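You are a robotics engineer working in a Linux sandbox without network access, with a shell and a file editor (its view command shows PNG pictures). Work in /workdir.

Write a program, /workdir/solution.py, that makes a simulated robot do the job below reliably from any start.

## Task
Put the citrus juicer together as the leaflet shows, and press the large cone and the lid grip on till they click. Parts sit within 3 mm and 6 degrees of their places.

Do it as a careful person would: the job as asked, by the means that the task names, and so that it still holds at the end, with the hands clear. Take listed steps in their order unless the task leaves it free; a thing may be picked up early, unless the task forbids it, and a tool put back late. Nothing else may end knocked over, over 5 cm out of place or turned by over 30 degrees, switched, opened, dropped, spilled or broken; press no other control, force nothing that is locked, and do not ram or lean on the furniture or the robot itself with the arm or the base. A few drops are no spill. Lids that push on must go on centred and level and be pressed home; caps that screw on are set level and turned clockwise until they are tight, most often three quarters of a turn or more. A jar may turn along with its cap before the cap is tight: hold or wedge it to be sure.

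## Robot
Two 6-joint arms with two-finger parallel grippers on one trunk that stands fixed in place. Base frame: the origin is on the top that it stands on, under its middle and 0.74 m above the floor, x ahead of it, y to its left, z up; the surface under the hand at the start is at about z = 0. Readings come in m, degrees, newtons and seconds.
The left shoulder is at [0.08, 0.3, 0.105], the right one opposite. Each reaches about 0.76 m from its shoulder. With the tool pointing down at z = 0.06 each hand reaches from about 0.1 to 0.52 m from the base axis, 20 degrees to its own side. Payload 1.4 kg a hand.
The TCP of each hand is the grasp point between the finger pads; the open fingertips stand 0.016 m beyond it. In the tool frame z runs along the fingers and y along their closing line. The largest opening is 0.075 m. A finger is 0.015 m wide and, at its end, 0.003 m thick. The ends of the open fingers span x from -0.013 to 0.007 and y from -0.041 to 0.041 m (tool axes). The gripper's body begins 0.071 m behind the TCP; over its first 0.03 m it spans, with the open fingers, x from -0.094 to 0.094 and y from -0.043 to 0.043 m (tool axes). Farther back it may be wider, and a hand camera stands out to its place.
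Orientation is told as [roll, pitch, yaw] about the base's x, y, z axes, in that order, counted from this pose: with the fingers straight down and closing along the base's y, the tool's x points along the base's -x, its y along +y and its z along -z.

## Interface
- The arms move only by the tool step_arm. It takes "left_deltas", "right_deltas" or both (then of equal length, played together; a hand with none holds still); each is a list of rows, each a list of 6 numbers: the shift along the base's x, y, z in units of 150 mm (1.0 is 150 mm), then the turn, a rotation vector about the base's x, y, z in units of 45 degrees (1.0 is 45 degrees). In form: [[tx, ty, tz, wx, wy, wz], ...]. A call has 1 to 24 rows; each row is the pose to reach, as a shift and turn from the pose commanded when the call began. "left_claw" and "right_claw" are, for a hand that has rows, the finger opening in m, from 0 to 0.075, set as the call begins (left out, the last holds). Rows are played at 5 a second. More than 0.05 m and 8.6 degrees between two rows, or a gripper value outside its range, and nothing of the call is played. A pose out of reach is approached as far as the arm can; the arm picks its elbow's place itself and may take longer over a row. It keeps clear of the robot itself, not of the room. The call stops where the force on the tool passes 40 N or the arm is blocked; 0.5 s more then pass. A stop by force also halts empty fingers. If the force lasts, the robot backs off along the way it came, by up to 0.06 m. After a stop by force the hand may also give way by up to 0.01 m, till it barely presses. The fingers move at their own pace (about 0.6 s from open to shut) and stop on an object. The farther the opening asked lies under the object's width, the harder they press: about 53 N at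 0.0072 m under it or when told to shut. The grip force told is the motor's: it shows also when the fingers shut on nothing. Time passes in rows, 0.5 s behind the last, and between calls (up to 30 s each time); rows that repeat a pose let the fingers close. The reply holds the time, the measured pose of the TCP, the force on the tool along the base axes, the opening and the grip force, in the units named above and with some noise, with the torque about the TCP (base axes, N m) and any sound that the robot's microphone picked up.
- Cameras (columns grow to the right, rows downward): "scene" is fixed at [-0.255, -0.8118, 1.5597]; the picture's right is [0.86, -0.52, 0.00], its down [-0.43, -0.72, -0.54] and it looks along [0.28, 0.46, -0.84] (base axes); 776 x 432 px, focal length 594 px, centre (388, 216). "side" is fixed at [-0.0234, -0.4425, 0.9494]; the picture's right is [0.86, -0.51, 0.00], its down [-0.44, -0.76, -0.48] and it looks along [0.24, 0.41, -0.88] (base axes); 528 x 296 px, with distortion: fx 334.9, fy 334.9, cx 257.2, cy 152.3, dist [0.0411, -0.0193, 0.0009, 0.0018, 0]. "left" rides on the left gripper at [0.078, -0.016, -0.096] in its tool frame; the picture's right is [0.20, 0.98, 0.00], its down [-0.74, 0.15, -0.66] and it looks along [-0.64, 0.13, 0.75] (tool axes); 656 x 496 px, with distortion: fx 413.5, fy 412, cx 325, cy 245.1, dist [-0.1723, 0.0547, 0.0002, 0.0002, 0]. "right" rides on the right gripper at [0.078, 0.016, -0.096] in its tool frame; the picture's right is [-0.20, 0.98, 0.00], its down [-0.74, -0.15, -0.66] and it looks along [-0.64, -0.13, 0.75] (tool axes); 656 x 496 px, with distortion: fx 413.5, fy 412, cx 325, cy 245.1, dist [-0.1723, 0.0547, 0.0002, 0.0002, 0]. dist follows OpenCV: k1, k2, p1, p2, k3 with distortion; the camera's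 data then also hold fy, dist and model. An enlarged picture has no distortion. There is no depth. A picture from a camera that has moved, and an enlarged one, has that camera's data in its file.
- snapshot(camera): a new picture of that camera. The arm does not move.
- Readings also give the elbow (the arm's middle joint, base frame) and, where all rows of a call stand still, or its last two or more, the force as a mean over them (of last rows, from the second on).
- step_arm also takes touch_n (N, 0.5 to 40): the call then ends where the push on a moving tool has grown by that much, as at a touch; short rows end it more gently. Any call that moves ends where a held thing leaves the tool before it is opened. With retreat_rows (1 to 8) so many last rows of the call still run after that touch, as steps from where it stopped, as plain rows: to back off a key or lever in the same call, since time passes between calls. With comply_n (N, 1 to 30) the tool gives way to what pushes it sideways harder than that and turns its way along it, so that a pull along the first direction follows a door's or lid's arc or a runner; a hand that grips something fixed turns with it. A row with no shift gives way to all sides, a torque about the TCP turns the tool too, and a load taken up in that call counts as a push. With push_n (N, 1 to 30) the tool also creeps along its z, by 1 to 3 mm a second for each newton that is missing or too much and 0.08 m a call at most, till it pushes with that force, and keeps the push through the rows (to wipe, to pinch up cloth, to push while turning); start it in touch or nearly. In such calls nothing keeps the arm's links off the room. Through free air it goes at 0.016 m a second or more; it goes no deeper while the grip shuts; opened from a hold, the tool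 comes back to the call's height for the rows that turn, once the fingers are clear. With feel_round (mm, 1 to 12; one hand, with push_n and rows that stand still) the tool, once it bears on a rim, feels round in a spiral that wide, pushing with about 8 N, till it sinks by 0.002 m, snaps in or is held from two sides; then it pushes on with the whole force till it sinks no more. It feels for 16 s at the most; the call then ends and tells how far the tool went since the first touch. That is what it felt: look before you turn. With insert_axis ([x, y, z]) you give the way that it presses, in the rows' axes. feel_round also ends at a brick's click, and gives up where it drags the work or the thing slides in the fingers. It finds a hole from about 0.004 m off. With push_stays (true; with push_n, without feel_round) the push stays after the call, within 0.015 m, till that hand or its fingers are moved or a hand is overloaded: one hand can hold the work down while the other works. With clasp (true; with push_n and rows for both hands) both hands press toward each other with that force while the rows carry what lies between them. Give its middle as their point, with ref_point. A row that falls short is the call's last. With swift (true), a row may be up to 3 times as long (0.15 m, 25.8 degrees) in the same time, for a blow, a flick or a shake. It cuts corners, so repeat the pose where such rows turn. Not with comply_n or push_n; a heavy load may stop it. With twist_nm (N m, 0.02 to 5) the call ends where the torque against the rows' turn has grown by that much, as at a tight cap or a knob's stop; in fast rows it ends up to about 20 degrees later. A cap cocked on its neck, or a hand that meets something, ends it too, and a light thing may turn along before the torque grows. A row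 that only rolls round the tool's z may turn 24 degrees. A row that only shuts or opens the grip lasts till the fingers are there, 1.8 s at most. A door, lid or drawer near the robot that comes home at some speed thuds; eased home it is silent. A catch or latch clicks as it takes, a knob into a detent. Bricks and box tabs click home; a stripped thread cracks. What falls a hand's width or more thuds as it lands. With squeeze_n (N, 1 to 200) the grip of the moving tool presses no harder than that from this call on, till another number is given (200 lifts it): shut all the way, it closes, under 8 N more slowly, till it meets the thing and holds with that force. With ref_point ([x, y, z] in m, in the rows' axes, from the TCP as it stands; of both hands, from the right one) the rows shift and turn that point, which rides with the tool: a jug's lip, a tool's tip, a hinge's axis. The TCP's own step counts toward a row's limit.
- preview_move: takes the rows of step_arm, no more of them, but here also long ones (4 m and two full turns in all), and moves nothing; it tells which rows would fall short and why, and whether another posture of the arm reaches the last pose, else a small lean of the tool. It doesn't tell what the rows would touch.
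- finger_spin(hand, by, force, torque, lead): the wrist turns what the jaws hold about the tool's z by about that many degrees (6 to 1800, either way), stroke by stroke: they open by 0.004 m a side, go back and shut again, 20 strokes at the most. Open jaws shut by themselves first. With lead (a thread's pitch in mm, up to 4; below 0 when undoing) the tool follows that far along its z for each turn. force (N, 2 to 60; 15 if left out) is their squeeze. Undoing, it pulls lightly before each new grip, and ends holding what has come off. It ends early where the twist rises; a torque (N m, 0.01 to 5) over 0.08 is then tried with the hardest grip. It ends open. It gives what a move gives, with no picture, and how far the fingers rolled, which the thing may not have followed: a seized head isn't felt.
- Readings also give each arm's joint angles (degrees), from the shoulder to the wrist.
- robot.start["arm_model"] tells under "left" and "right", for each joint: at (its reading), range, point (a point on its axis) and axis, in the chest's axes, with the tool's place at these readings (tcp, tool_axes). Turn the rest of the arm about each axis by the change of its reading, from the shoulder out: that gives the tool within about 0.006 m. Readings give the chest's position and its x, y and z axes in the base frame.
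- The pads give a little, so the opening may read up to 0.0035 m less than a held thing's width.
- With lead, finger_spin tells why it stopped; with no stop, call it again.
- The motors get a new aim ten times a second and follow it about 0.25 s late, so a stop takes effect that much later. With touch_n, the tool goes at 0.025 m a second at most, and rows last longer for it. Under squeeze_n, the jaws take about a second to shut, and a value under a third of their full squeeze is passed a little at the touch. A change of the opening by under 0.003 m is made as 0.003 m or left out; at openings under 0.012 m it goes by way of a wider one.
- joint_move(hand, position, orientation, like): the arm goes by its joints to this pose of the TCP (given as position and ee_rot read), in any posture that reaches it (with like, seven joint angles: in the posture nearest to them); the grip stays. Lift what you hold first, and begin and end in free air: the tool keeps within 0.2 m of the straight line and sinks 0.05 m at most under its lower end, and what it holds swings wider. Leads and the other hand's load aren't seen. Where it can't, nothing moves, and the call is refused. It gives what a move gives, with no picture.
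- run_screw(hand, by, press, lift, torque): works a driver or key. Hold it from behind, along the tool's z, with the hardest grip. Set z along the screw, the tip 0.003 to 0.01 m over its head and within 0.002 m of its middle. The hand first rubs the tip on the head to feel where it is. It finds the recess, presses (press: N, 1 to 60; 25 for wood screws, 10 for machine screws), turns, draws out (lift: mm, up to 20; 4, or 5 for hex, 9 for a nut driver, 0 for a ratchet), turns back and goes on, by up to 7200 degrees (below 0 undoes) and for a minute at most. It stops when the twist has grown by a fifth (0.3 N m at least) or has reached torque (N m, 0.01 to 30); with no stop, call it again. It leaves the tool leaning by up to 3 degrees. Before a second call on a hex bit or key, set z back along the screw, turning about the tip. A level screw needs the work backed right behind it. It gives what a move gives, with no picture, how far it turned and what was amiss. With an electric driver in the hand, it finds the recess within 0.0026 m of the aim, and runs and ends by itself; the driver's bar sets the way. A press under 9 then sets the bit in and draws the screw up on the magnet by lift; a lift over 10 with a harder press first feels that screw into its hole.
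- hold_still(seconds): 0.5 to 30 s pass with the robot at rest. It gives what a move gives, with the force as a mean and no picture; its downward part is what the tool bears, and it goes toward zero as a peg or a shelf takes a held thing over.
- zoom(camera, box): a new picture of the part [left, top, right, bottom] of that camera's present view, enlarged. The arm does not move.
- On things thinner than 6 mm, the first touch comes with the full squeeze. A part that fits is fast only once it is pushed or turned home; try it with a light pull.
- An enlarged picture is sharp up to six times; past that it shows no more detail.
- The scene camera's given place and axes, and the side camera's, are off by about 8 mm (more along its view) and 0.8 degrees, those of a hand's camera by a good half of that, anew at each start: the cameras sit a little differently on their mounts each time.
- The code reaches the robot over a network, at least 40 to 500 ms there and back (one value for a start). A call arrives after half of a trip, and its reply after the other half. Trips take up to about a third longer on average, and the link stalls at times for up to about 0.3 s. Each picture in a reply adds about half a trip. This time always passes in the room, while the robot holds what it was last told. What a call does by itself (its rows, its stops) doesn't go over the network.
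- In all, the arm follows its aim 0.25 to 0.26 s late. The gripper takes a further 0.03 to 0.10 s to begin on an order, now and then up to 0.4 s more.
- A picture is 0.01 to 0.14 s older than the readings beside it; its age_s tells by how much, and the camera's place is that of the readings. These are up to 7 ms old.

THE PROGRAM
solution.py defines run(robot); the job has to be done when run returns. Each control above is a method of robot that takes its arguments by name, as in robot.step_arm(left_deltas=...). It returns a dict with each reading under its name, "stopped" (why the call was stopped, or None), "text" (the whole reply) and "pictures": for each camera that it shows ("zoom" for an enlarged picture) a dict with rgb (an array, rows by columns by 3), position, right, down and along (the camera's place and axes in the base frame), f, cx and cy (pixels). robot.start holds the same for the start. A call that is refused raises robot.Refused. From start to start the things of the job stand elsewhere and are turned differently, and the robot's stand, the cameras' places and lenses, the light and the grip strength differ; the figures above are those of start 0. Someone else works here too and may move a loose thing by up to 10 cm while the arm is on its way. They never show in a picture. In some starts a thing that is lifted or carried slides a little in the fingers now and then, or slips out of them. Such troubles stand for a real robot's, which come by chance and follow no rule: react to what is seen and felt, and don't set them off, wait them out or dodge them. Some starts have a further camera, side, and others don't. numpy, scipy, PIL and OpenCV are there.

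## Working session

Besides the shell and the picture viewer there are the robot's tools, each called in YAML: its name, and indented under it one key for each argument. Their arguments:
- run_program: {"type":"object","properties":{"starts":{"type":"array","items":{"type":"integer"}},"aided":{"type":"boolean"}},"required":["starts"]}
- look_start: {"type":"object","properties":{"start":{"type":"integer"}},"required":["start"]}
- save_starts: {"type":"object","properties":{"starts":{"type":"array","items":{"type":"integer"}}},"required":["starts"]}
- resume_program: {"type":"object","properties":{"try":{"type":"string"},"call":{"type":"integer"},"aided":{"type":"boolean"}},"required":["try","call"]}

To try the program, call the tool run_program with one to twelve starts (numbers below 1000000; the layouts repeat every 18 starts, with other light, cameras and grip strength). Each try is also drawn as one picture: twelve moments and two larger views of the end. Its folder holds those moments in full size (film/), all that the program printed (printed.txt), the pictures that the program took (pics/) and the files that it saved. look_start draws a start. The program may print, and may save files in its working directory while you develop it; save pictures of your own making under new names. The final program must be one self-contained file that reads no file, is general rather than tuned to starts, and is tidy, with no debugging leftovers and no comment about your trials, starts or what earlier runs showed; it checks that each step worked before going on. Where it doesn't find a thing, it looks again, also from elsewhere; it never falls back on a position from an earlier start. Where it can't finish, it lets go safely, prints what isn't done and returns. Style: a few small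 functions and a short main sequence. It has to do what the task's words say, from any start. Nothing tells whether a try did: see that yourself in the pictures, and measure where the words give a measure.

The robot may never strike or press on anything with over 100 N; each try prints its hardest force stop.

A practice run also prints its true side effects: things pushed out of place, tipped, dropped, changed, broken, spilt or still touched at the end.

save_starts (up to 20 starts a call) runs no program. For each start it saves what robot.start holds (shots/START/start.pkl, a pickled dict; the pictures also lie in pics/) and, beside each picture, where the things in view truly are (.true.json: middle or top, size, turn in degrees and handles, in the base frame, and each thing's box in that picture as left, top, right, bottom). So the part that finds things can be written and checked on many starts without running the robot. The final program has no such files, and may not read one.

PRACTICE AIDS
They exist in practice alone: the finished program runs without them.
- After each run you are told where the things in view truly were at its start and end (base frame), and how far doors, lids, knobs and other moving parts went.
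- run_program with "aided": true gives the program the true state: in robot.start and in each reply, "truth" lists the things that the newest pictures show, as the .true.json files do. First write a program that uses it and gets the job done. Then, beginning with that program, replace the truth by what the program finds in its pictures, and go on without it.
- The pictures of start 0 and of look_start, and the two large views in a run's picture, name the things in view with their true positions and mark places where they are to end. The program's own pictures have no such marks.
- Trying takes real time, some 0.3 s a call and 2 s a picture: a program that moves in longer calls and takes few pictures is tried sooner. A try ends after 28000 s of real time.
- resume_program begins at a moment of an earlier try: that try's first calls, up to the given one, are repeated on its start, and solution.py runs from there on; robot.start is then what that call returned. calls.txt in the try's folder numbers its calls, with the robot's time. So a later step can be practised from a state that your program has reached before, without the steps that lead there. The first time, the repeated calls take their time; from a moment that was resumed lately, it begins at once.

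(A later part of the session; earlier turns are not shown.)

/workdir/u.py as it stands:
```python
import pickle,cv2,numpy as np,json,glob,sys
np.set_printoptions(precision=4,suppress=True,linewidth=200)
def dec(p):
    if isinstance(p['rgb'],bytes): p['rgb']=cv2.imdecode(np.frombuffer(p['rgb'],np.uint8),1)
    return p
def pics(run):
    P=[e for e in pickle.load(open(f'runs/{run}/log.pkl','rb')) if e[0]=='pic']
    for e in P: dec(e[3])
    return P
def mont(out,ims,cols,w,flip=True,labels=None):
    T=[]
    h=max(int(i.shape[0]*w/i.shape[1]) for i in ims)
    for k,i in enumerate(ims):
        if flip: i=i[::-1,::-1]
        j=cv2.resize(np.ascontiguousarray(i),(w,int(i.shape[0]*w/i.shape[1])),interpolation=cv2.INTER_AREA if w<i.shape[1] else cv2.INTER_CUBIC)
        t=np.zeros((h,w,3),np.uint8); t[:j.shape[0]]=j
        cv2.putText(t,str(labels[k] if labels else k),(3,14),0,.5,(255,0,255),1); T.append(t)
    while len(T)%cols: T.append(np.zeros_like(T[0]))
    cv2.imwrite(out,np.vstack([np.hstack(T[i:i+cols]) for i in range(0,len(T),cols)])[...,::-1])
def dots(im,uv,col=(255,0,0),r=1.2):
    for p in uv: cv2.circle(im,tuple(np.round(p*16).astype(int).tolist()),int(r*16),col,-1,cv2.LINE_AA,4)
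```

```bash
cd /workdir && cat src/h_*.py
```

```text
# ---------------------------------------------------------------- taking and laying down

def follow(arm, part):
    """Look at a part on the way to it, and make sure that it is still there."""
    before = part.middle()
    if not arm.eye.look(part, reach=.03):
        part.forget()
        raise Setback(f'the {part.name} is not where it was')
    if norm(part.middle() - before) > .02:
        raise Setback(f'the {part.name} has been moved')


def pick(arm, part, tool):
    """Take a part with the tool at this pose, and lift it."""
    cell, high = arm.cell, rise(arm.cell, part, part.place())
    tips = min(apply(tool @ at, finger.corners)[:, 2].min() for finger, at in arm.solids(span(part))[:2])
    grasp = inv(part.place()) @ raised(tool, max(lowest(part, part.place()) + .001 - tips, 0))
    park(cell.other(arm))
    travel(arm, arm.solve(raised(tool, high))[0], span(part))
    follow(arm, part)
    arm.settle(raised(part.place() @ grasp, high - .012), .003)
    follow(arm, part)
    arm.glide(raised(part.place() @ grasp, .005))
    arm.eye.look(part)
    if arm.settle(part.place() @ grasp, .001) > .005:
        arm.lift(high, free=False)
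        raise Setback(f'something keeps the fingers from the {part.name}')
    arm.grip(0)
    if abs(arm.opening + .001 - part.design.pinch[2]) > .004:
        raise Setback(f'the fingers missed the {part.name}')
    if lowest(part, part.place()) < .02:
        cell.spots.append(part.middle() * [1, 1, 0])
        cell.front = max(cell.front, part.middle()[0] + part.shape.radius)
    part.hand_to(arm)
    arm.load = part
    part.unsettle(.002, 2 * DEG)
    arm.lift(high)
    arm.eye.look(part, reach=.01)


def holding(arm, at, turn=0., keyed=False):
    """The tool pose that has the load's foot and axis as in this pose. About that axis the load is turned
    from how it is now: by an angle, or till its hexagon is keyed to the pose's."""
    now = arm.load.place()
    now = changed(now, np.r_[(at - now)[:3, 3], turn_between(now[:3, 2], at[:3, 2])])
    if keyed:
        turn = (change(now, at)[3:] @ at[:3, 2] + 30 * DEG) % (60 * DEG) - 30 * DEG
    return now @ pose(Z * turn) @ inv(arm.load.local)


def carry(arm, at, least=0.):
    """Bring the load over a pose. Tells whether the arm, as it holds it, can put it there."""
    (rating,), (tool,) = ratings(arm, arm.load, at, inv(arm.load.local)[None])
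    if rating > least:
        travel(arm, arm.solve(raised(tool, rise(arm.cell, arm.load, at)))[0])
    return rating > least


def release(arm, carrier):
    """Let go of the load, and draw the hand up."""
    part = arm.load
    arm.relax()
    part.hand_to(carrier)
    arm.load = None
    arm.grip(span(part))
    part.unsettle(.002, 2 * DEG)
    arm.lift(rise(arm.cell, part, part.place()))


def lay_down(arm, wished=None):
    """Put the load on the table: near the wished pose, or without one upright if that can be done."""
    part = arm.load
    if wished is None:
        places = stations(arm, part, [0, 20 * DEG, *part.shape.tilts(), 45 * DEG, 135 * DEG])
    else:
        hinge = unit(np.cross(Z, wished[:3, 2]))
        places = [changed(changed(wished, np.r_[0, 0, 0, hinge * tip * DEG]), np.r_[0, 0, 0, Z * turn * DEG])
                  for turn, tip in itertools.product((0, 8, -8, 16, -16), (0, 15, -15))]
    for least, at in itertools.product((.15, 0), places):
        at = raised(at, BOARD - lowest(part, at))
        if carry(arm, at, least):
            arm.eye.look(part, reach=.01)
            arm.settle(holding(arm, raised(at, .006)), .003)
            arm.glide(holding(arm, raised(at, -.003)), .003, free=False)
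            return release(arm, None)
    raise Setback(f'there is no place to put the {part.name} down')


# ---------------------------------------------------------------- putting a part on

def level(cell, part):
    """How high a part's foot is over the base's."""
    return (inv(cell.base.place()) @ part.place())[2, 3]


def misfit(cell, part):
    """How far a part's rim is above its place, or half of how far it is off its axis."""
    at = inv(on_axis(cell, part)) @ part.place()
    return max(norm(at[:2, 3]) / 2, at[2, 3] + part.shape.radius * angle_between(at[:3, 2], Z))


def watch(cell, part):
    """Measure a part and its guide with both cameras. Tells whether one of them shows the part."""
    guides = dict.fromkeys([cell.stack[-1], cell.guide(part, level(cell, part))])
    return any([arm.eye.look(*guides, part, reach=.005) for arm in cell.arms])


def seated(cell, part):
    """Whether a part that stands free on the juicer is home."""
    shown = watch(cell, part)
    return part.clicked if part.design.click else shown and misfit(cell, part) < .005


def line_up(arm, height, lead):
    """Hold the load a little above a height, where a nod of the shoulder brings it to its axis, shifted by lead."""
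    for gap, within in ((.006, .001), (.005, .0005)):
        arm.load.unsettle(.001, DEG)
        watch(arm.cell, arm.load)
        goal = pose(shift=lead) @ holding(arm, on_axis(arm.cell, arm.load, height), keyed=arm.load.shape.keyed)
        _, axes, points = arm.posture(arm.joints)
        nod = axes[1] * gap / np.cross(axes[1], goal[:3, 3] - points[1])[2]
        arm.settle(changed(goal, np.r_[0, 0, 0, nod], points[1]), within, arm.load.local[:3, 3])


def sink(arm, lead, turn):
    """Lower the load along its axis as far as it goes easily, turning it first. Tells whether it is well in."""
    cell, part, before, drift = arm.cell, arm.load, np.inf, np.zeros(3)
    while part.design.seat + .001 < level(cell, part) < before - .004:
        before = level(cell, part)
        at = pose(shift=lead) @ on_axis(cell, part, max(before - .014, part.design.seat - .003))
        goal = pose(shift=-drift) @ holding(arm, at, turn)
        joints, leeway = arm.solve(goal, near=True)
        if turn and (leeway < 2 * DEG or Room(arm, cell.stack, [part]).gaps(joints, arm.opening).min() < .005):
            return False
        arm.glide(goal, .004, free=False)
        turn, drift = 0., .7 * drift + .4 * (part.place() - at)[:3, 3] * [1, 1, 0]
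    return level(cell, part) < part.design.seat + .01


def lower(arm, height, lead):
    """Lower the load through a height. A hexagon that does not go in is turned to and fro till it does."""
    part = arm.load
    arm.nudge(part.place()[:3, 3], Z * (height - .005 - level(arm.cell, part)), *NOD)
    for turn in [0] + part.design.hexagon * ([10] * 4 + [-10] * 8):
        if sink(arm, lead, turn * DEG):
            break


def press(arm):
    """Press the load down, harder and harder, till it clicks."""
    part, tool = arm.load, arm.place()
    for force in range(10, 49, 4):
        with contextlib.suppress(Setback):
            arm.bear_down(raised(tool, arm.place()[2, 3] - tool[2, 3]), force)
        if not arm.load:
            raise Setback(f'the {part.name} slipped out')
        if part.clicked:
            break
    arm.relax()


def centre(arm):
    """Bring the load, within its play, onto the base's axis. Pressing may have dragged the parts below it."""
    cell, part = arm.cell, arm.load
    marks = list(dict.fromkeys([marker(cell), part]))
    if part.clicked:
        marks[0].unsettle(.001, .1 * DEG)
    for gain in (1, 1.5, 2, 2, 1.5, 1):
        for viewer in cell.arms:
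            viewer.eye.look(*marks)
        foot = part.place()[:3, 3]
        shift = apply(cell.base.place(), Z * level(cell, part)) - foot
        if not .0008 < norm(shift) < .006:
            break
        arm.nudge(foot, unit(shift) * min(gain * norm(shift), .004), *FLEX)
        part.unsettle(.0005, .3 * DEG)


def hover(arm):
    """Hold the load over the juicer, with the other arm's camera on both, and see that its host is in order."""
    cell, part, watcher = arm.cell, arm.load, arm.cell.other(arm)
    host = cell.guide(part, part.design.entry)
    for _ in range(3):
        if not carry(arm, on_axis(cell, part)):
            raise Setback(f'the {part.name} has turned in the fingers')
        view_from(watcher, np.vstack([part.sample(), host.sample()]), part, slope=25 * DEG, distance=.3)
        if not has_moved(watcher):
            break
    if host in cell.stack:
        host.unsettle(.002, 2 * DEG)
    part.unsettle(.004, 5 * DEG)
    watch(cell, part)
    if host is cell.stack[-1] and misfit(cell, host) > .007:
        cell.stack.pop()
        raise Setback(f'the {host.name} has left its seat')


def insert(arm):
    """Put the load onto the juicer. Where it meets an edge, the soft wrist lets it slide the way that
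    the fingers lean, so it is aimed a little short of the middle."""
    cell, part, design = arm.cell, arm.load, arm.load.design
    hover(arm)
    height = design.entry
    for short in (.001, .003, .001, .004):
        lead = -short * arm.place()[:3, 2] * [1, 1, 0]
        line_up(arm, height, lead)
        lower(arm, height, lead)
        part.unsettle(.001, DEG)
        watch(cell, part)
        if design.click and not part.clicked and level(cell, part) < design.seat + .008:
            press(arm)
        if part.clicked if design.click else misfit(cell, part) < .004:
            centre(arm)
            break
        height = np.clip(level(cell, part), design.seat + .007, design.entry)
    else:
        if level(cell, part) > design.seat + .01:
            arm.lift(rise(cell, part, part.place()), free=False)
            raise Setback(f'the {part.name} does not go on')
    release(arm, cell.base)
    if not seated(cell, part):
        raise Setback(f'the {part.name} does not sit right')
    cell.stack.append(part)


# ---------------------------------------------------------------- the job

TRIES = 10


def advance(cell):
    """Bring the next part to its place, or to a pose on the table from which it gets there."""
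    part = cell.steps[len(cell.stack) - 1]
    if part.carrier is cell.base:
        inspect(cell, part.sample(), part, slope=30 * DEG)
        if seated(cell, part):
            return cell.stack.append(part)
    seek(cell, [part])
    if part.carrier is None:
        examine(cell, part)
    arm, tool, station = plan(cell, part)
    pick(arm, part, tool)
    return insert(arm) if station is None else lay_down(arm, station)


def recover(cell):
    """Free the hands after a setback."""
    for arm in cell.arms:
        with contextlib.suppress(Setback):
            if arm.load and arm.load.clicked:
                release(arm, cell.base)
            elif arm.load:
                lay_down(arm)
            elif arm.squeezes:
                arm.grip(arm.opening + .02)
                arm.lift(.03, free=False)


def review(cell):
    """See that the parts that were clicked on are still in their places."""
    for part in cell.steps:
        eyes = (inspect(cell, part.sample(), part, slope=slope * DEG) for slope in (25, 45))
        if part.clicked and not any(eye.look(part, reach=.015) for eye in eyes):
            cell.stack.remove(part)
            raise Setback(f'the {part.name} has left its place')


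def persist(cell, step, done):
    """Repeat a step till it is done. After each setback there is more whim in its choices."""
    cell.whim = 0.
    for _ in range(TRIES):
        try:
            step(cell)
        except Setback as setback:
            print(f'{setback}; trying again')
            cell.whim = min(cell.whim + .1, .4)
            recover(cell)
        if done():
            return
    raise Setback('giving up')


def run(robot):
    cell = Cell(robot)
    with contextlib.suppress(Setback):
        wake(cell)
    try:
        persist(cell, survey, lambda: cell.shaft.known and cell.handle.known)
        for part in cell.steps:
            persist(cell, advance, lambda: part in cell.stack)
        review(cell)
    except Setback as setback:
        print(f'{setback}. Not in place:', ', '.join(part.name for part in cell.steps if part not in cell.stack))
        recover(cell)
    for arm in cell.arms:
        with contextlib.suppress(Setback):
            park(arm)
```

```bash
cd /workdir && python off2.py 036 227 | head -60; python sm.py 036 | grep -A14 -E "start227|start224|start222" | cut -c1-200 | head -80
```

```text
036_start227
  #74 shaft right      centre   shaf -1,1
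  #81 shaft right      release  shaf 0,1
  #128 jug left         centre   shaf 0,0 | jug -0,1
  #141 jug left         release  shaf 0,0 | jug -0,0
  #178 collar left      centre   shaf 0,0 | jug -0,0
  #185 collar left      release  shaf 0,0 | jug -0,0
  #233 strainer right   centre   shaf 0,1 | jug -0,0 | stra 0,1
  #246 strainer right   release  shaf 0,0 | jug -0,0 | stra 0,1
  #344 pulp disc left   release  shaf 0,0 | jug 1,0 | stra 1,-1
  #387 pulp disc left   centre   shaf 0,0 | jug 1,0 | stra 1,0 | disc -1,0
  #397 pulp disc left   release  shaf 0,0 | jug 1,0 | stra 1,0 | disc 0,1
  #449 small cone left  centre   shaf 0,1 | jug 1,0 | stra 0,1 | disc 0,1 | cone -1,2
  #456 small cone left  release  shaf 0,1 | jug 1,0 | stra 0,1 | disc 0,1 | cone 0,2
  #507 large cone left  centre   shaf -1,2 | jug -0,1 | stra -1,2 | disc -1,3 | cone -1,3 | cone -1,3
  #518 large cone left  release  shaf -1,2 | jug -0,1 | stra -1,2 | disc -1,3 | cone -1,2 | cone -1,2
  #560 lid left         centre   shaf -1,2 | jug -0,1 | stra -1,2 | disc -1,3 | cone -1,2 | cone -1,2 | lid -1,3
  #573 lid left         release  shaf -1,2 | jug -0,1 | stra -1,2 | disc -1,3 | cone -1,2 | cone -1,2 | lid -2,2
  #617 lid grip right   centre   shaf -1,1 | jug -0,1 | stra -1,2 | disc -1,3 | cone -1,2 | cone -1,2 | lid -2,2
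  #625 lid grip right   release  shaf -1,1 | jug -0,1 | stra -1,2 | disc -1,3 | cone -1,2 | cone -1,2 | lid -2,1
036_start222 #586 t1163 | shaft r 
   !#52 something keeps the fingers from the shaft
   | shaft l v 0.1 0.5 | jug l 0.4 v 1.4 0.8 | collar l v 0.4 0.2 | strainer l v 2.4 1.1 | pulp disc l v 1.3 0.5 | small cone l v~ 1.4 1.2 | large cone l 1.4 v P *snap#429 | lid l v 3.2 0.7 | lid grip
   !#516 something keeps the fingers from the lid grip
   | lid grip l 0.2 v P *snap#564
036_start223 #570 t1199 | shaft l v 0.4 0.4 | jug l 0.5 v 1.3 2.2 | collar l v 0.3 0.3 | strainer r 
   !#208 the strainer has been moved
   | strainer r v 2.5 1.1 | pulp disc l v 0.7 0.7 | small cone l v 1.9 1.3 | large cone l 1.3 v P *snap#423 | lid r v 3.6 0.9 | lid grip r 0.7 v P *snap#538
036_start224 #575 t1179 | shaft r v 0.2 0.4 | jug l 0.5 v 25.0 v 23.8 v 1.4 1.5 | collar r v 0.3 0.4 | strainer r v 1.5 1.2 | pulp disc l v 1.1 0.8 | small cone r v 1.6 1.5 | large cone l 1.6 v P *sna
036_start225 #552 t1225 | shaft l v 0.4 0.5 | jug l 0.5 v 1.0 0.9 | collar l v 0.2 0.2 | strainer r v 2.6 1.2 | pulp disc l v 1.6 0.8 | small cone l v~ 1.8 1.5 | large cone l 1.3 v P *snap#395 | lid l
036_start226 #574 t1258 | shaft l v 0.3 0.4 | jug l 1.0 v 1.7 2.1 | collar l v 0.8 0.1 | strainer r v 2.2 0.8 | pulp disc l v 2.0 0.5 | small cone l v~~~~~~~~ 1.8 1.2 | large cone l 1.1 v P *snap#428 
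   !#502 the lid grip is not where it was
   | lid grip r 0.4 v P *snap#540
036_start227 #636 t1222 | shaft r v 0.2 0.6 | jug l 0.7 v 1.7 1.8 | collar l v 0.2 0.2 | strainer r v 1.9 1.1 | pulp disc l v 41.9 v 42.3 v 42.7 v 43.0 
   !#332 the pulp disc does not go on
   lay | pulp disc l v 42.4 v 1.4 0.4 | small cone l v~~~~~~~~~ 1.2 0.8 | large cone l 0.4 v P *snap#506 | lid l v 0.5 0.6 | lid grip r 0.7 v P *snap#616
```

```bash
cd /workdir && cat src/b_*.py src/d_*.py
```

```text
# ---------------------------------------------------------------- the parts and the hand (mm)

def hexagon(across, z):
    corners = np.arange(30, 391, 60) * DEG
    return np.c_[np.cos(corners), np.sin(corners), np.ones(7)] * [across / 3 ** .5, across / 3 ** .5, z]


# tints: the logarithms of red to green and of green to blue, and how far each may be off
GREEN, YELLOW, ORANGE = ((-.45, .6), (.25, .4)), ((.2, 1.2), (.17, .55)), ((.62, .85), (.2, .4))

BASE = Shape([(0, 0, 0), (73, 0, 0), (74, 3.5, 1), (74.5, 7.3, 1), (75.2, 19.8, 0), (69, 55.3, 1),
              (13, 55.3, 1), (13, 73.3, 0), (11.8, 75.3, .5), (0, 75.3, 0)])
SOCKET = Shape([(0, 0, 0), (13, 0, 1), (13, 18, .3), (11.8, 20, .5), (0, 20, 0)],
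               lines=[(2, hexagon(13, 20))], sure=.35)
SHAFT = Shape([(0, 0, 0), (6, 3, 0), (6, 105, 0), (4, 108, 0), (0, 108, 0)], smooth=False,
              lines=[(1, pair) for pair in zip(hexagon(12, 3)[:6], hexagon(12, 105))]
              + [(2, hexagon(8, 108)), (1, hexagon(12, 105)), (4, hexagon(12, 2))])
HOLDER = Shape([(0, 0, 0), (10.5, 0, 1), (10.5, 25, 1), (7.5, 25, 0), (7.5, 0, 0)])
RACKED_SHAFT = Shape([(0, 0, 0), (10.5, 0, .5), (10.5, 25, .5), (6.6, 25, 0), (6.6, 105, 0), (4, 108, .5), (0, 108, 0)])
JUG = Shape([(14.4, 0, .3), (65.9, 0, 1), (76.05, 83.9, 1), (73.5, 83.9, 1), (63.4, 3.4, 1),
             (17.15, 3.4, .5), (17.15, 53.2, 1), (14.4, 53.2, .5)], sure=.3, clear=True)
HANDLE = Shape([(0, 0, 0), (60, 84, 0)], clear=True, tube=11, sure=.3,
               lines=[(1, [(77, 0, 71), (98, 0, 71), (108, 0, 60), (103, 0, 32), (92, 0, 23), (71, 0, 23)])])
COLLAR = Shape([(7.85, 8.3, 0), (17.6, 8.3, 0), (17.6, 0, 1), (22.3, 0, 1), (22.3, 12.8, 1), (7.85, 12.8, 1),
                (7.85, 8.3, 1)], tint=GREEN)
STRAINER = Shape([(7.6, 0, 0), (60.9, 0, 1), (71.6, 13.9, 0), (71.6, 20.4, 0), (78.95, 20.4, 1), (78.95, 39.9, 1),
                  (76.05, 39.9, 1), (76.05, 25.9, .5), (68.7, 24.8, 0), (68.6, 13, .5), (58.6, 2.8, 0),
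                  (7.6, 2.8, 1), (7.6, 0, 0)])
DISC = Shape([(0, 0, 0), (54, 0, 1), (54, 2.4, 1), (16, 2.6, .5), (16, 16.5, 1), (7.7, 16.5, 1), (7.7, 0, 0)],
             tint=YELLOW)
SMALL_CONE = Shape([(0, 0, 0), (26.9, 0, 1), (26.9, 2.5, 1), (21.05, 2.5, .3), (21.05, 12.1, 0), (18.25, 24, 0),
                    (11.4, 37.1, 0), (3.8, 44.5, 0), (0, 45.5, 0)], tint=YELLOW)
LARGE_CONE = Shape([(0, 0, 0), (29, 0, 1), (29, 12, .3), (25.3, 27.9, 0), (15.6, 46.4, 0),
                    (4.4, 56.5, 0), (0, 58, 0)], tint=ORANGE)
LID = Shape([(80.3, 0, 0), (83.25, .3, 1), (83.25, 10.2, 1), (76.2, 13.1, .5), (66, 40.3, .5), (40, 57.5, .5),
             (14.85, 58.3, 0), (14.85, 60.8, 1), (6.8, 60.8, .5), (6.8, 73.8, 1), (0, 73.8, 0)], sure=.4, clear=True)
GRIP = Shape([(0, 13, 0), (7, 13, 0), (7, 0, 1), (11.5, 0, 1), (11.95, 6.1, .1), (15.75, 11, .2),
              (15.75, 20.85, 1), (0, 20.85, 0)], tint=ORANGE)

# pinch: radius, height and width of the place where it is held. gape: how much wider the fingers open.
# host: the part that it meets first. bed: the one that centres it in the end.
# entry, seat: heights of its foot over the base's foot where it meets its host and where it ends.
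Design = namedtuple('Design', 'name shape pinch host bed entry seat weight gape hexagon click',
                    defaults=(.2, .02, False, False))
STEPS = [Design('shaft', SHAFT, (0, .085, .012), 'socket', 'socket', .075, .055, hexagon=True),
         Design('jug', JUG, (0, .043, .0344), 'shaft', 'base', .163, .0553, weight=2.5),
         Design('collar', COLLAR, (0, .009, .045), 'shaft', 'jug', .1565, .1022),
         Design('strainer', STRAINER, (.078, .035, .003), 'shaft', 'base', .163, .1195, weight=1),
         Design('pulp disc', DISC, (0, .0116, .032), 'shaft', 'strainer', .163, .1232),
         Design('small cone', SMALL_CONE, (0, .0125, .042), 'shaft', 'pulp disc', .163, .1394, gape=.009,
                hexagon=True),
         Design('large cone', LARGE_CONE, (0, .009, .059), 'small cone', 'small cone', .185, .1433, click=True),
         Design('lid', LID, (0, .071, .0134), 'strainer', 'strainer', .1595, .1525, weight=1, gape=.011),
         Design('lid grip', GRIP, (0, .0165, .0323), 'lid', 'lid', .2265, .2135, click=True)]

FINGER_EDGE = np.array([(6.5, 18.3, -38), (6.2, 7.55, -11.7), (5.9, 2.8, 15.7), (5.5, .2, 16), (-5.4, .2, 15.9),
                        (-18.2, .2, 1.5), (-50, 2.2, -35)])
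OPEN_FINGERS = Shape([(0, -20, 0), (20, 0, 0)], clear=True, smooth=False,
                     lines=[(1, (FINGER_EDGE + [0, 37.5, 0]) * [1, side, 1]) for side in (1, -1)])
FINGER = np.array([(6, 0, 16), (6, 3, 16), (-6, 0, 16), (-6, 3, 16), (8, 26, -52), (-92, 0, -47),
                   (-92, 27, -47), (8, 0, -71), (8, 27, -71), (-92, 0, -71), (-92, 27, -71)]) / 1000
FINGERS = [Solid(FINGER * [1, side, 1]) for side in (1, -1)]
HAND = [box((-94, 10), (-50, 50), (-101, -66)), box((-80, -8), (-35, 35), (-200, -100))]
CAMERA = box((-15, 15), (-15, 15), (-22, 6))
LINK = box((-32, 32), (-32, 32), (-32, 32))
POST = Shape([(0, 0, 0), (50, 0, 0), (30, 100, 0), (30, 500, 0)])
SHOULDER = Shape([(0, 0, 0), (55, 0, 0), (55, 150, 0), (45, 280, 0)])
PAD = .011
WIDEST = .075


# ---------------------------------------------------------------- what is known

class Belief:
    """A Kalman filter over the errors of all poses. An owner's sway is the Jacobian of its pose."""

    def __init__(self):
        self.cov, self.owners = np.zeros((0, 0)), []

    def enrol(self, owner, spread):
        owner.slots = len(self.cov) + np.arange(len(spread))
        self.cov = block_diag(self.cov, np.diag(np.square(spread)))
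        self.owners.append(owner)

    def widen(self, slots, spread, keep=1.):
        self.cov[slots] *= keep
        self.cov[:, slots] *= keep
        self.cov[slots, slots] += np.square(spread)

    def surprise(self, jacobian, miss, noise):
        return miss @ np.linalg.solve(jacobian @ self.cov @ jacobian.T + noise, miss)

    def update(self, jacobian, miss, noise):
        total = jacobian @ self.cov @ jacobian.T + noise
        gain = np.linalg.solve(total, jacobian @ self.cov).T
        self.cov -= gain @ total @ gain.T
        self.cov = (self.cov + self.cov.T) / 2
        for owner in self.owners:
            owner.correct(gain[owner.slots] @ miss)


class Placed:
    """Something whose pose is known relative to its carrier: an arm, a part, or None for the table."""

    def __init__(self, belief, spread, carrier=None, local=None):
        self.belief, self.carrier, self.local = belief, carrier, local
        belief.enrol(self, spread)

    def place(self):
        return self.carrier.place() @ self.local if self.carrier else self.local

    def sway(self):
        sway = self.carrier.sway() if self.carrier else np.zeros((6, len(self.belief.cov)))
        sway[:, self.slots] += adjoint(self.place())
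        return sway

    def correct(self, step):
        if self.local is not None:
            self.local = self.local @ pose(step[3:], step[:3])

    def put(self, at):
        self.local = inv(self.carrier.place()) @ at if self.carrier else at


class Part(Placed):
    """A shape, and what is known of its pose."""

    def __init__(self, belief, name, shape, design=None, carrier=None, local=None):
        super().__init__(belief, np.full(6, 2e-4), carrier, local)
        self.name, self.shape, self.design = name, shape, design
        self.trust, self.clicked, self.last_seen = 0., False, None

    @property
    def known(self):
        return self.local is not None and (not isinstance(self.carrier, Part) or self.carrier.known)

    def middle(self):
        return self.shape.middle(self.place())

    def sample(self):
        return self.shape.sample(self.place())

    def forget(self):
        self.last_seen, self.carrier, self.local = self.place(), None, None

    def unsettle(self, shift, turn, keep=1.):
        self.belief.widen(self.slots, [shift] * 3 + [turn] * 3, keep)

    def hand_to(self, carrier):
        """From now on it moves with another carrier."""
        at, before = self.place(), self.sway()
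        self.carrier = carrier
        self.put(at)
        transfer = np.eye(len(self.belief.cov))
        transfer[self.slots] += adjoint(inv(at)) @ (before - self.sway())
        self.belief.cov = transfer @ self.belief.cov @ transfer.T

    def lies_at(self, height, give, level=None):
        """Tell the belief how high its lowest point is, within give, and that it is upright within level."""
        at = self.place()
        jacobian = (adjoint(pose(shift=-at[:3, 3])) @ self.sway())[2:5]
        miss = np.r_[height - apply(at, self.shape.skin)[:, 2].min(), turn_between(at[:3, 2], Z)[:2]]
        self.belief.update(jacobian, miss, np.diag([give, level or 99, level or 99]) ** 2)


def camera_pose(picture):
    return framed([picture[axis] for axis in ('right', 'down', 'along')], picture['position'])


class Eye(Placed):
    """A camera, on an arm or fixed in the room."""

    def __init__(self, cell, name, arm=None):
        super().__init__(cell.belief, np.array([.008, .008, .012, .014, .014, .014]) * (.57 if arm else 1), arm)
        self.cell, self.name, self.lens = cell, name, cell.robot.start['pictures'][name]
        self.size = np.array(self.lens['rgb'].shape[1::-1])
        self.put(camera_pose(self.lens))
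        self.as_read = self.local

    def picture(self, points=None):
        """A picture without distortion, enlarged to these points."""
        low, high = np.zeros(2), self.size
        if points is not None:
            local = apply(inv(self.place()), points)
            ray = np.clip(local[:, :2] / np.maximum(local[:, 2:], .01), -1, 1)
            r2, (k1, k2) = (ray ** 2).sum(1, keepdims=True), self.lens.get('dist', (0, 0))[:2]
            uv = ray * (1 + k1 * r2 + k2 * r2 ** 2) * self.lens['f'] + [self.lens['cx'], self.lens['cy']]
            half = self.size / 2 * np.clip((np.ptp(uv, axis=0) / self.size).max(), 1 / 6, 1)
            centre = np.clip((uv.min(0) + uv.max(0)) / 2, half, self.size - half)
            low, high = centre - half, centre + half
        shot = self.cell.call('zoom', camera=self.name, box=[int(v) for v in (*low, *high)])['pictures']['zoom']
        if self.carrier:
            self.carrier.note(camera_pose(shot) @ inv(self.as_read), self.carrier.joints)
        return View(self.place(), shot['f'], (shot['cx'] - .5, shot['cy'] - .5), shot['rgb'].shape[1::-1], shot['rgb'])

    def aim(self, view, part):
        """Bring a view's pose and blockers up to date for a look at a part."""
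        view.at, view.blockers = self.place(), self.cell.blockers(self, part)

    def jacobian(self, part):
        """How the errors shift and turn a part as this camera sees it."""
        return adjoint(pose(shift=-part.middle())) @ (part.sway() - self.sway())

    def doubt(self, part):
        jacobian = self.jacobian(part)
        return jacobian @ self.belief.cov @ jacobian.T

    def surround(self, part, margin):
        """Points around all the room that a part may take up."""
        margin += 2.5 * np.sqrt(np.diag(self.doubt(part))[:3].max())
        ways = np.vstack([np.eye(3), -np.eye(3)]) * margin
        return (apply(part.place(), part.shape.hull.corners)[:, None] + ways).reshape(-1, 3)

    def look(self, *parts, reach=0.):
        """Measure parts in one close picture. The last is sought within reach of where it is expected.
        Tells whether the picture shows that one."""
        view = self.picture(np.vstack([self.surround(part, .004 + reach * .7) for part in parts]))
        for part in parts[:-1]:
            self.measure(view, part)
        return self.measure(view, parts[-1], reach)

    def finds(self, part):
        """Look for a part where it is expected, and then as far as someone may have moved it."""
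        return self.look(part, reach=.02) or self.look(part, reach=.11)

    def measure(self, view, part, reach=0.):
        self.aim(view, part)
        shape, guess, doubt = part.shape, part.place(), 3 * self.doubt(part) + loose(.001, DEG)
        spread = np.sqrt(np.diag(doubt)[:3].max())
        found = fit(view, shape, guess, doubt)
        if spread > .008 or (reach and found.score < shape.sure + .15):
            plane = view.at[:3, :2].T if isinstance(part.carrier, Arm) else np.array([X, Y])
            guesses = likely_shifts(view, shape, guess, min(max(reach, 1.5 * spread), .11), plane)
            fits = [fit(view, shape, at, view.along(shape, at, .006, max(spread, reach / 6))) for at in guesses]
            found = best_fit([found] + [far for far in fits if far.score > found.score + .04])
        coloured = part.carrier is not None or not found.score or view.overlap(shape, found.at) > .3
        return coloured and self.absorb(part, found, sought=reach > 0)

    def absorb(self, part, found, sought=True):
        """Let a fit correct the belief, if it is good enough to be the part. A part of the juicer
        is taken to be far from its place only if it was sought, and then the whole juicer is."""
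        if found.score < .8 * part.shape.sure:
            return False
        middle = part.shape.middle(found.at)
        miss = np.r_[middle - part.middle(), change(part.place(), found.at)[3:]]
        ray = middle - self.place()[:3, 3]
        deep = .007 * ray + .002 * unit(ray) * (part.design is not None)
        noise = found.cov + loose(2.5e-4, .4 * DEG) + block_diag(np.outer(deep, deep), np.zeros((3, 3)))
        if not part.shape.keyed:
            noise[3:, 3:] += np.outer(found.at[:3, 2], found.at[:3, 2])
        if self.belief.surprise(self.jacobian(part), miss, noise) > 20:
            shift, turn, base = norm(miss[:3]), norm(miss[3:]), self.cell.base
            if part not in (*self.cell.stack, self.cell.socket):
                part.unsettle(shift, turn)
            elif sought:
                self.belief.widen(base.slots[[0, 1, 5]], [shift, shift, turn])
                if part.design:
                    part.unsettle(.002, 2 * DEG)
            else:
                return False
        self.belief.update(self.jacobian(part), miss, noise)
        return True

    def find_turn(self, part, period):
        """Find how a part is turned about its axis."""
        view = self.picture(apply(part.place(), part.shape.envelope))
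        self.aim(view, part)
        doubt, axis = 3 * self.doubt(part) + loose(.001, DEG), part.place()[:3, 2]
        doubt[3:, 3:] += np.outer(axis, axis) * (5 * DEG) ** 2
        found = best_fit(fit(view, part.shape, part.place() @ pose(Z * turn), doubt)
                         for turn in np.arange(0, period, 10 * DEG))
        if found.score >= part.shape.sure:
            part.local = part.local @ pose(Z * change(np.eye(4), inv(part.place()) @ found.at)[5])
            self.belief.widen(part.slots[5:], .2, 0)
        return self.absorb(part, found)
```

```bash
cd /workdir && cat at.sh; W=170 ./at.sh 036_start227 262 300 | head -110
```

```text
#!/bin/sh
# at.sh run fromcall tocall [grep-v]
f=$(ls -d runs/$1*)/out.txt
awk -v a=$2 -v b=$3 '/^#/{n=substr($1,2)+0} n>=a&&n<=b' $f | grep -Ev "${4:-^$}" | sed -E "s/stopped in row ([0-9]+) \((left|right) hand\): /STOP\1 /; s/; the commanded pose is now the measured one//g; s/\. /  /g; s/ +/ /g; s/\[ /[/g; s/ \]/]/g; s/ n[0-9]+ inn/ inn/; s/ sd [0-9.]+//" | cut -c1-${W:-140}
#262 t531 l n7 [380.4 268.9 30.1] F [-1 0 0] w 51.8 
#263 t533 l n6 [380.5 269.4 30.2] F [0 0 1] w 31.3 
#264 t535 l n9 [379.2 269.4 57] F [1 -1 0] w 31.3 
 p105 l pulp disc: ok 0.73 inn [0.9 0.4 -0.6] 0.1 err [-1.2 0.9 0.9] tilt 1.0/1
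== insert left
#266 t542 l n15 [314.5 267.5 288] F [-1 1 -4] w 31.3 
#267 t545 l n14 [385.4 102.4 199.3] F [-3 2 -3] w 31.3 load [-0.7 0.2 177.4] [0.2 0.2] 
#268 t549 r n13 [338.9 -145.5 261.2] F [2 -1 2] w 74.8 
#269 t552 r n12 [277.1 -29.1 241.5] F [0 -1 0] w 74.8 
 p106 r strainer: ok 0.69 inn [-0 -0.5 1.7] 0.3 err [-2.7 -1.5 0.6] tilt 0.3/0 true [0 1 119.6] est [-0.9 -0.3]
 p107 l strainer: ok 0.74 inn [0.9 0.3 0.3] 0.2 err [-2.7 -1.4 0.6] tilt 0.3/0 true [0 1 119.6] est [-0.8 -0.2]
 p107 l shaft: NO 0.00 inn [0 0 0.] 0.0 err [-0.5 -0.7 0.4] tilt 1.6/0 true [0 0 54.5] est [1.4 -0.6] yaw 3.2/-119.0
 p107 l pulp disc: ok 0.68 inn [0.1 -0 -0.3] 0.4 err [-2 -1.6 0.7] tilt 0.7/0 true [-1 1 177.2] est [-1.1 -0.5]
 p108 r strainer: ok 0.69 inn [-0.1 -0.5 1.5] 0.1 err [-2.6 -1.4 0.6] tilt 0.3/0 true [0 1 119.6] est [-0.8 -0.2]
 p108 r shaft: ok 0.79 inn [2.5 3.6 2] 2.1 err [-0.2 2.2 3.7] tilt 2.1/0 true [0 0 54.5] est [1.7 2.3] yaw 2.4/-119.0
 p108 r pulp disc: ok 0.74 inn [0.1 -0.6 1.6] 0.2 err [-1.9 -1.6 0.6] tilt 0.6/0 true [-1 1 177.2] est [-1.1 -0.5]
== line_up left 
 p109 l strainer: ok 0.74 inn [0 -0.2 0] 0.1 err [-2.5 -1.4 0.5] tilt 0.3/0 true [0 1 119.6] est [-0.7 -0.3]
 p109 l shaft: NO 0.00 inn [0 0 0.] 0.0 err [-0.1 2.2 3.7] tilt 2.1/0 true [0 0 54.5] est [1.7 2.3] yaw 2.4/-119.0
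 p109 l pulp disc: ok 0.72 inn [-0 0 0.] 0.1 err [-1.9 -1.6 0.7] tilt 0.6/0 true [-1 1 177.2] est [-1.2 -0.5]
 p110 r strainer: ok 0.69 inn [-0.1 -0.4 1.3] 0.1 err [-2.5 -1.4 0.5] tilt 0.3/0 true [0 1 119.6] est [-0.7 -0.3]
 p110 r shaft: ok 0.78 inn [-0 0.5 -0.4] 0.1 err [-0.1 2.2 3.9] tilt 2.1/0 true [0 0 54.5] est [1.7 2.3] yaw 2.0/-119.0
 p110 r pulp disc: ok 0.73 inn [0.1 -0.4 1.5] 0.1 err [-1.9 -1.6 0.6] tilt 0.6/0 true [-1 1 177.2] est [-1.1 -0.5]
#275 t556 l n9 [388.7 104.9 187.7] F [3 -2 1] w 31.3 load [2.3 2.7 166] [-0.2 0.3] 
#276 t558 l n7 [388.6 104.7 187.7] F [-1 0 -1] w 31.3 load [2.2 2.5 166] [-0.1 0.4] 
#277 t560 l n7 [388.5 104.4 187.9] F [-1 0 -1] w 31.3 load [2.1 2.2 166.2] [-0.1 0.4] 
#278 t562 l n7 [388.5 104.4 188] F [-1 0 -1] w 31.3 load [2.1 2.2 166.3] [-0.1 0.4] 
#279 t564 l n7 [388.6 104.4 188.2] F [-1 0 -2] w 31.3 load [2.3 2.2 166.5] [-0.2 0.4] 
#280 t566 l n7 [388.9 104.8 188.5] F [-1 0 -1] w 31.3 load [2.6 2.6 166.8] [-0.2 0.4] 
 p111 l strainer: ok 0.71 inn [1.2 0.7 0.3] 0.1 err [-2.4 -1.3 0.5] tilt 0.3/0 true [0 1 119.6] est [-0.6 -0.2]
 p111 l shaft: NO 0.00 inn [0 0 0.] 0.0 err [-0.1 2.2 3.9] tilt 2.1/0 true [0 0 54.5] est [1.7 2.3] yaw 2.0/-119.0
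 p111 l pulp disc: ok 0.77 inn [-0 0 -0.] 0.1 err [-2.2 -1 0.3] tilt 0.5/1 true [2 3 166.2] est [1.6 2.1]
 p112 r strainer: ok 0.70 inn [-0.1 -0.5 1] 0.0 err [-2.4 -1.3 0.5] tilt 0.3/0 true [0 1 119.6] est [-0.6 -0.2]
 p112 r shaft: ok 0.75 inn [-0.1 0.1 -0.1] 0.1 err [-0.1 2.2 3.9] tilt 2.1/0 true [0 0 54.5] est [1.7 2.3] yaw 1.9/-119.0
 p112 r pulp disc: ok 0.80 inn [-0.2 -0.7 1.2] 0.2 err [-2 -1 0.] tilt 0.5/1 true [2 3 166.2] est [1.7 2.1]
#283 t569 l n6 [388.4 104.2 188.3] F [-1 0 -2] w 31.3 load [2.1 1.9 166.5] [-0.1 0.5] 
#284 t571 l n6 [388.5 104.2 188.4] F [-1 1 -3] w 31.3 load [2.2 1.9 166.6] [-0.1 0.5] 
#285 t573 l n7 [387.3 105.1 187.9] F [-2 2 -2] w 31.3 load [0.9 2.9 166.1] [0.1 0.2] 
#286 t574 l n6 [387.3 105.1 188.2] F [0 -1 0] w 31.3 load [0.9 2.8 166.4] [0.1 0.4] 
#287 t576 l n6 [387.3 105.1 188.3] F [0 0 0] w 31.3 load [0.9 2.8 166.5] [0.1 0.4] 
#288 t578 l n6 [387.2 104.9 188.4] F [2 -1 0] w 31.3 load [0.8 2.6 166.6] [0.1 0.4] 
== lower left 
#289 t580 l n10 [388.6 103.9 184.5] F [-1 0 1] w 31.3 load [2.1 1.8 162.7] [0.5 0.1] 
#290 t583 l n10 [388.8 99.9 184.4] F [1 1 5] w 31.3 load [3.3 -2.8 162.8] [-2.3 1.5] 
 p113 l strainer: ok 0.73 inn [-2.7 -0.4 1.3] 0.1 err [-3.3 0.5 0.5] tilt 0.3/0 true [1 -1 119.6] est [-0.6 -0.4]
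 p113 l shaft: NO 0.00 inn [0 0 0.] 0.0 err [-1 3.1 3.9] tilt 2.0/3 true [1 -1 54.5] est [1.7 2.2] yaw 1.8/-119.0
 p113 l pulp disc: ok 0.80 inn [-0 0.1 -0.3] 0.2 err [-1.8 -0.3 -0.7] tilt 2.6/3 true [4 0 163.2] est [3.9 -0.2]
 SURPRISE 27
 p114 r strainer: NO 0.69 inn [-2.2 -0.1 0.5] 0.0 err [-3.3 0.5 0.5] tilt 0.3/0 true [1 -1 119.6] est [-0.6 -0.4]
 p114 r shaft: NO 0.17 inn [0.8 -0 -0.2] 0.2 err [-1 3.1 3.9] tilt 2.0/3 true [1 -1 54.5] est [1.7 2.2] yaw 1.8/-119.0
 p114 r pulp disc: ok 0.82 inn [-0.7 0.5 0.7] 0.3 err [-1.2 -0.6 -0.7] tilt 2.7/3 true [4 0 163.2] est [4.5 -0.4]
 misfit pulp disc 41.9 [3.6 -4.1 39.3] [-0.5 2.7]
== line_up left 
 p115 l strainer: ok 0.75 inn [-0.3 -0.2 1.2] 0.3 err [-3.3 0.4 0.5] tilt 0.3/0 true [1 -1 119.6] est [-0.6 -0.4]
 p115 l shaft: NO 0.00 inn [0 0 0.] 0.0 err [-0.9 3 3.9] tilt 2.0/3 true [1 -1 54.5] est [1.8 2.1] yaw 1.8/-119.0
 p115 l pulp disc: ok 0.80 inn [0 -0.1 -1] 0.1 err [-1.3 -0.5 -0.8] tilt 2.6/3 true [4 0 163.2] est [4.4 -0.3]
 SURPRISE 24
 p116 r strainer: NO 0.70 inn [-2 -0.4 0.4] 0.1 err [-3.3 0.4 0.5] tilt 0.3/0 true [1 -1 119.6] est [-0.6 -0.4]
 p116 r shaft: NO 0.14 inn [-0.4 -0 0.1] 0.1 err [-0.9 3 3.9] tilt 2.0/3 true [1 -1 54.5] est [1.8 2.2] yaw 1.8/-119.0
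 p116 r pulp disc: ok 0.84 inn [-0.2 0.2 0.4] 0.2 err [-1.2 -0.5 -0.8] tilt 2.7/3 true [4 0 163.2] est [4.5 -0.4]
#295 t587 l n8 [385.4 106.2 190.3] F [-2 2 -3] w 31.3 load [0 3.7 168.3] [-0.8 0.6] 
#296 t589 l n6 [385.7 106.6 190.5] F [0 -1 0] w 31.3 load [0.4 4.2 168.5] [-1 0.5] 
 p117 l strainer: ok 0.71 inn [0.7 0.8 1.1] 0.2 err [-3.2 0.4 0.5] tilt 0.3/0 true [1 -1 119.6] est [-0.5 -0.4]
 p117 l shaft: NO 0.00 inn [0 0 0.] 0.0 err [0.1 2 3.9] tilt 2.1/1 true [0 0 54.5] est [1.8 2.1] yaw 1.8/-120.0
 p117 l pulp disc: ok 0.74 inn [0.1 0 -1] 0.1 err [-1.1 0.1 -0] tilt 0.9/1 true [-1 4 168.2] est [-0.4 4.2]
 SURPRISE 23
 p118 r strainer: NO 0.70 inn [-2.1 -0.5 0.4] 0.0 err [-3.2 0.4 0.5] tilt 0.3/0 true [1 -1 119.6] est [-0.5 -0.4]
 p118 r shaft: ok 0.80 inn [-1.2 0.2 -0.1] 0.6 err [0.4 1.9 3.8] tilt 2.1/1 true [0 0 54.5] est [2 2.1] yaw 1.7/-120.0
 p118 r pulp disc: ok 0.79 inn [-0.6 -0.2 0.5] 0.1 err [-0.8 0 -0.1] tilt 1.0/1 true [-1 4 168.2] est [-0.3 4.1]
#299 t591 l n6 [386.6 106.7 190.7] F [1 0 0] w 31.3 load [1.3 4.2 168.7] [-1.3 0.4] 
== lower left 
#300 t594 l n11 [387.8 105.9 184.6] F [-1 0 1] w 31.3 load [2.3 3.7 162.5] [-0.4 -0] 
```

```bash
cd /workdir && cat show.py | head -40; python show.py 036_start227 2 700 107 108 110 118
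```

```text
# show.py run cols width pics...  -> v/a.png with fits drawn
from u import *
def load(run): return pickle.load(open(glob.glob(f'runs/{run}*/log.pkl')[0],'rb'))
def rgb(p): return cv2.imdecode(np.frombuffer(p['jpg'],np.uint8),1)
if __name__=='__main__':
    L=load(sys.argv[1]); P={e[1]:e for e in L if e[0]=='pic'}; ims=[]; lab=[]
    for a in sys.argv[4:]:
        i=int(a.rstrip('r')); im=rgb(P[i][3]); im=(255*(im/max(np.percentile(im,99),60)).clip(0,1)**.7).astype(np.uint8); t=f'{i}{P[i][2][0]}'
        for e in L:
            if e[0]=='fit' and e[1]==i and a[-1]!='r': dots(im,e[3]['uv'].clip(-50,2000),(255,0,0),1.3); t+=f" {e[2][:5]} {e[3]['score']:.2f}"
        ims.append(im); lab.append(t)
    mont('v/a.png',ims,int(sys.argv[2]),int(sys.argv[3]),labels=lab)
```

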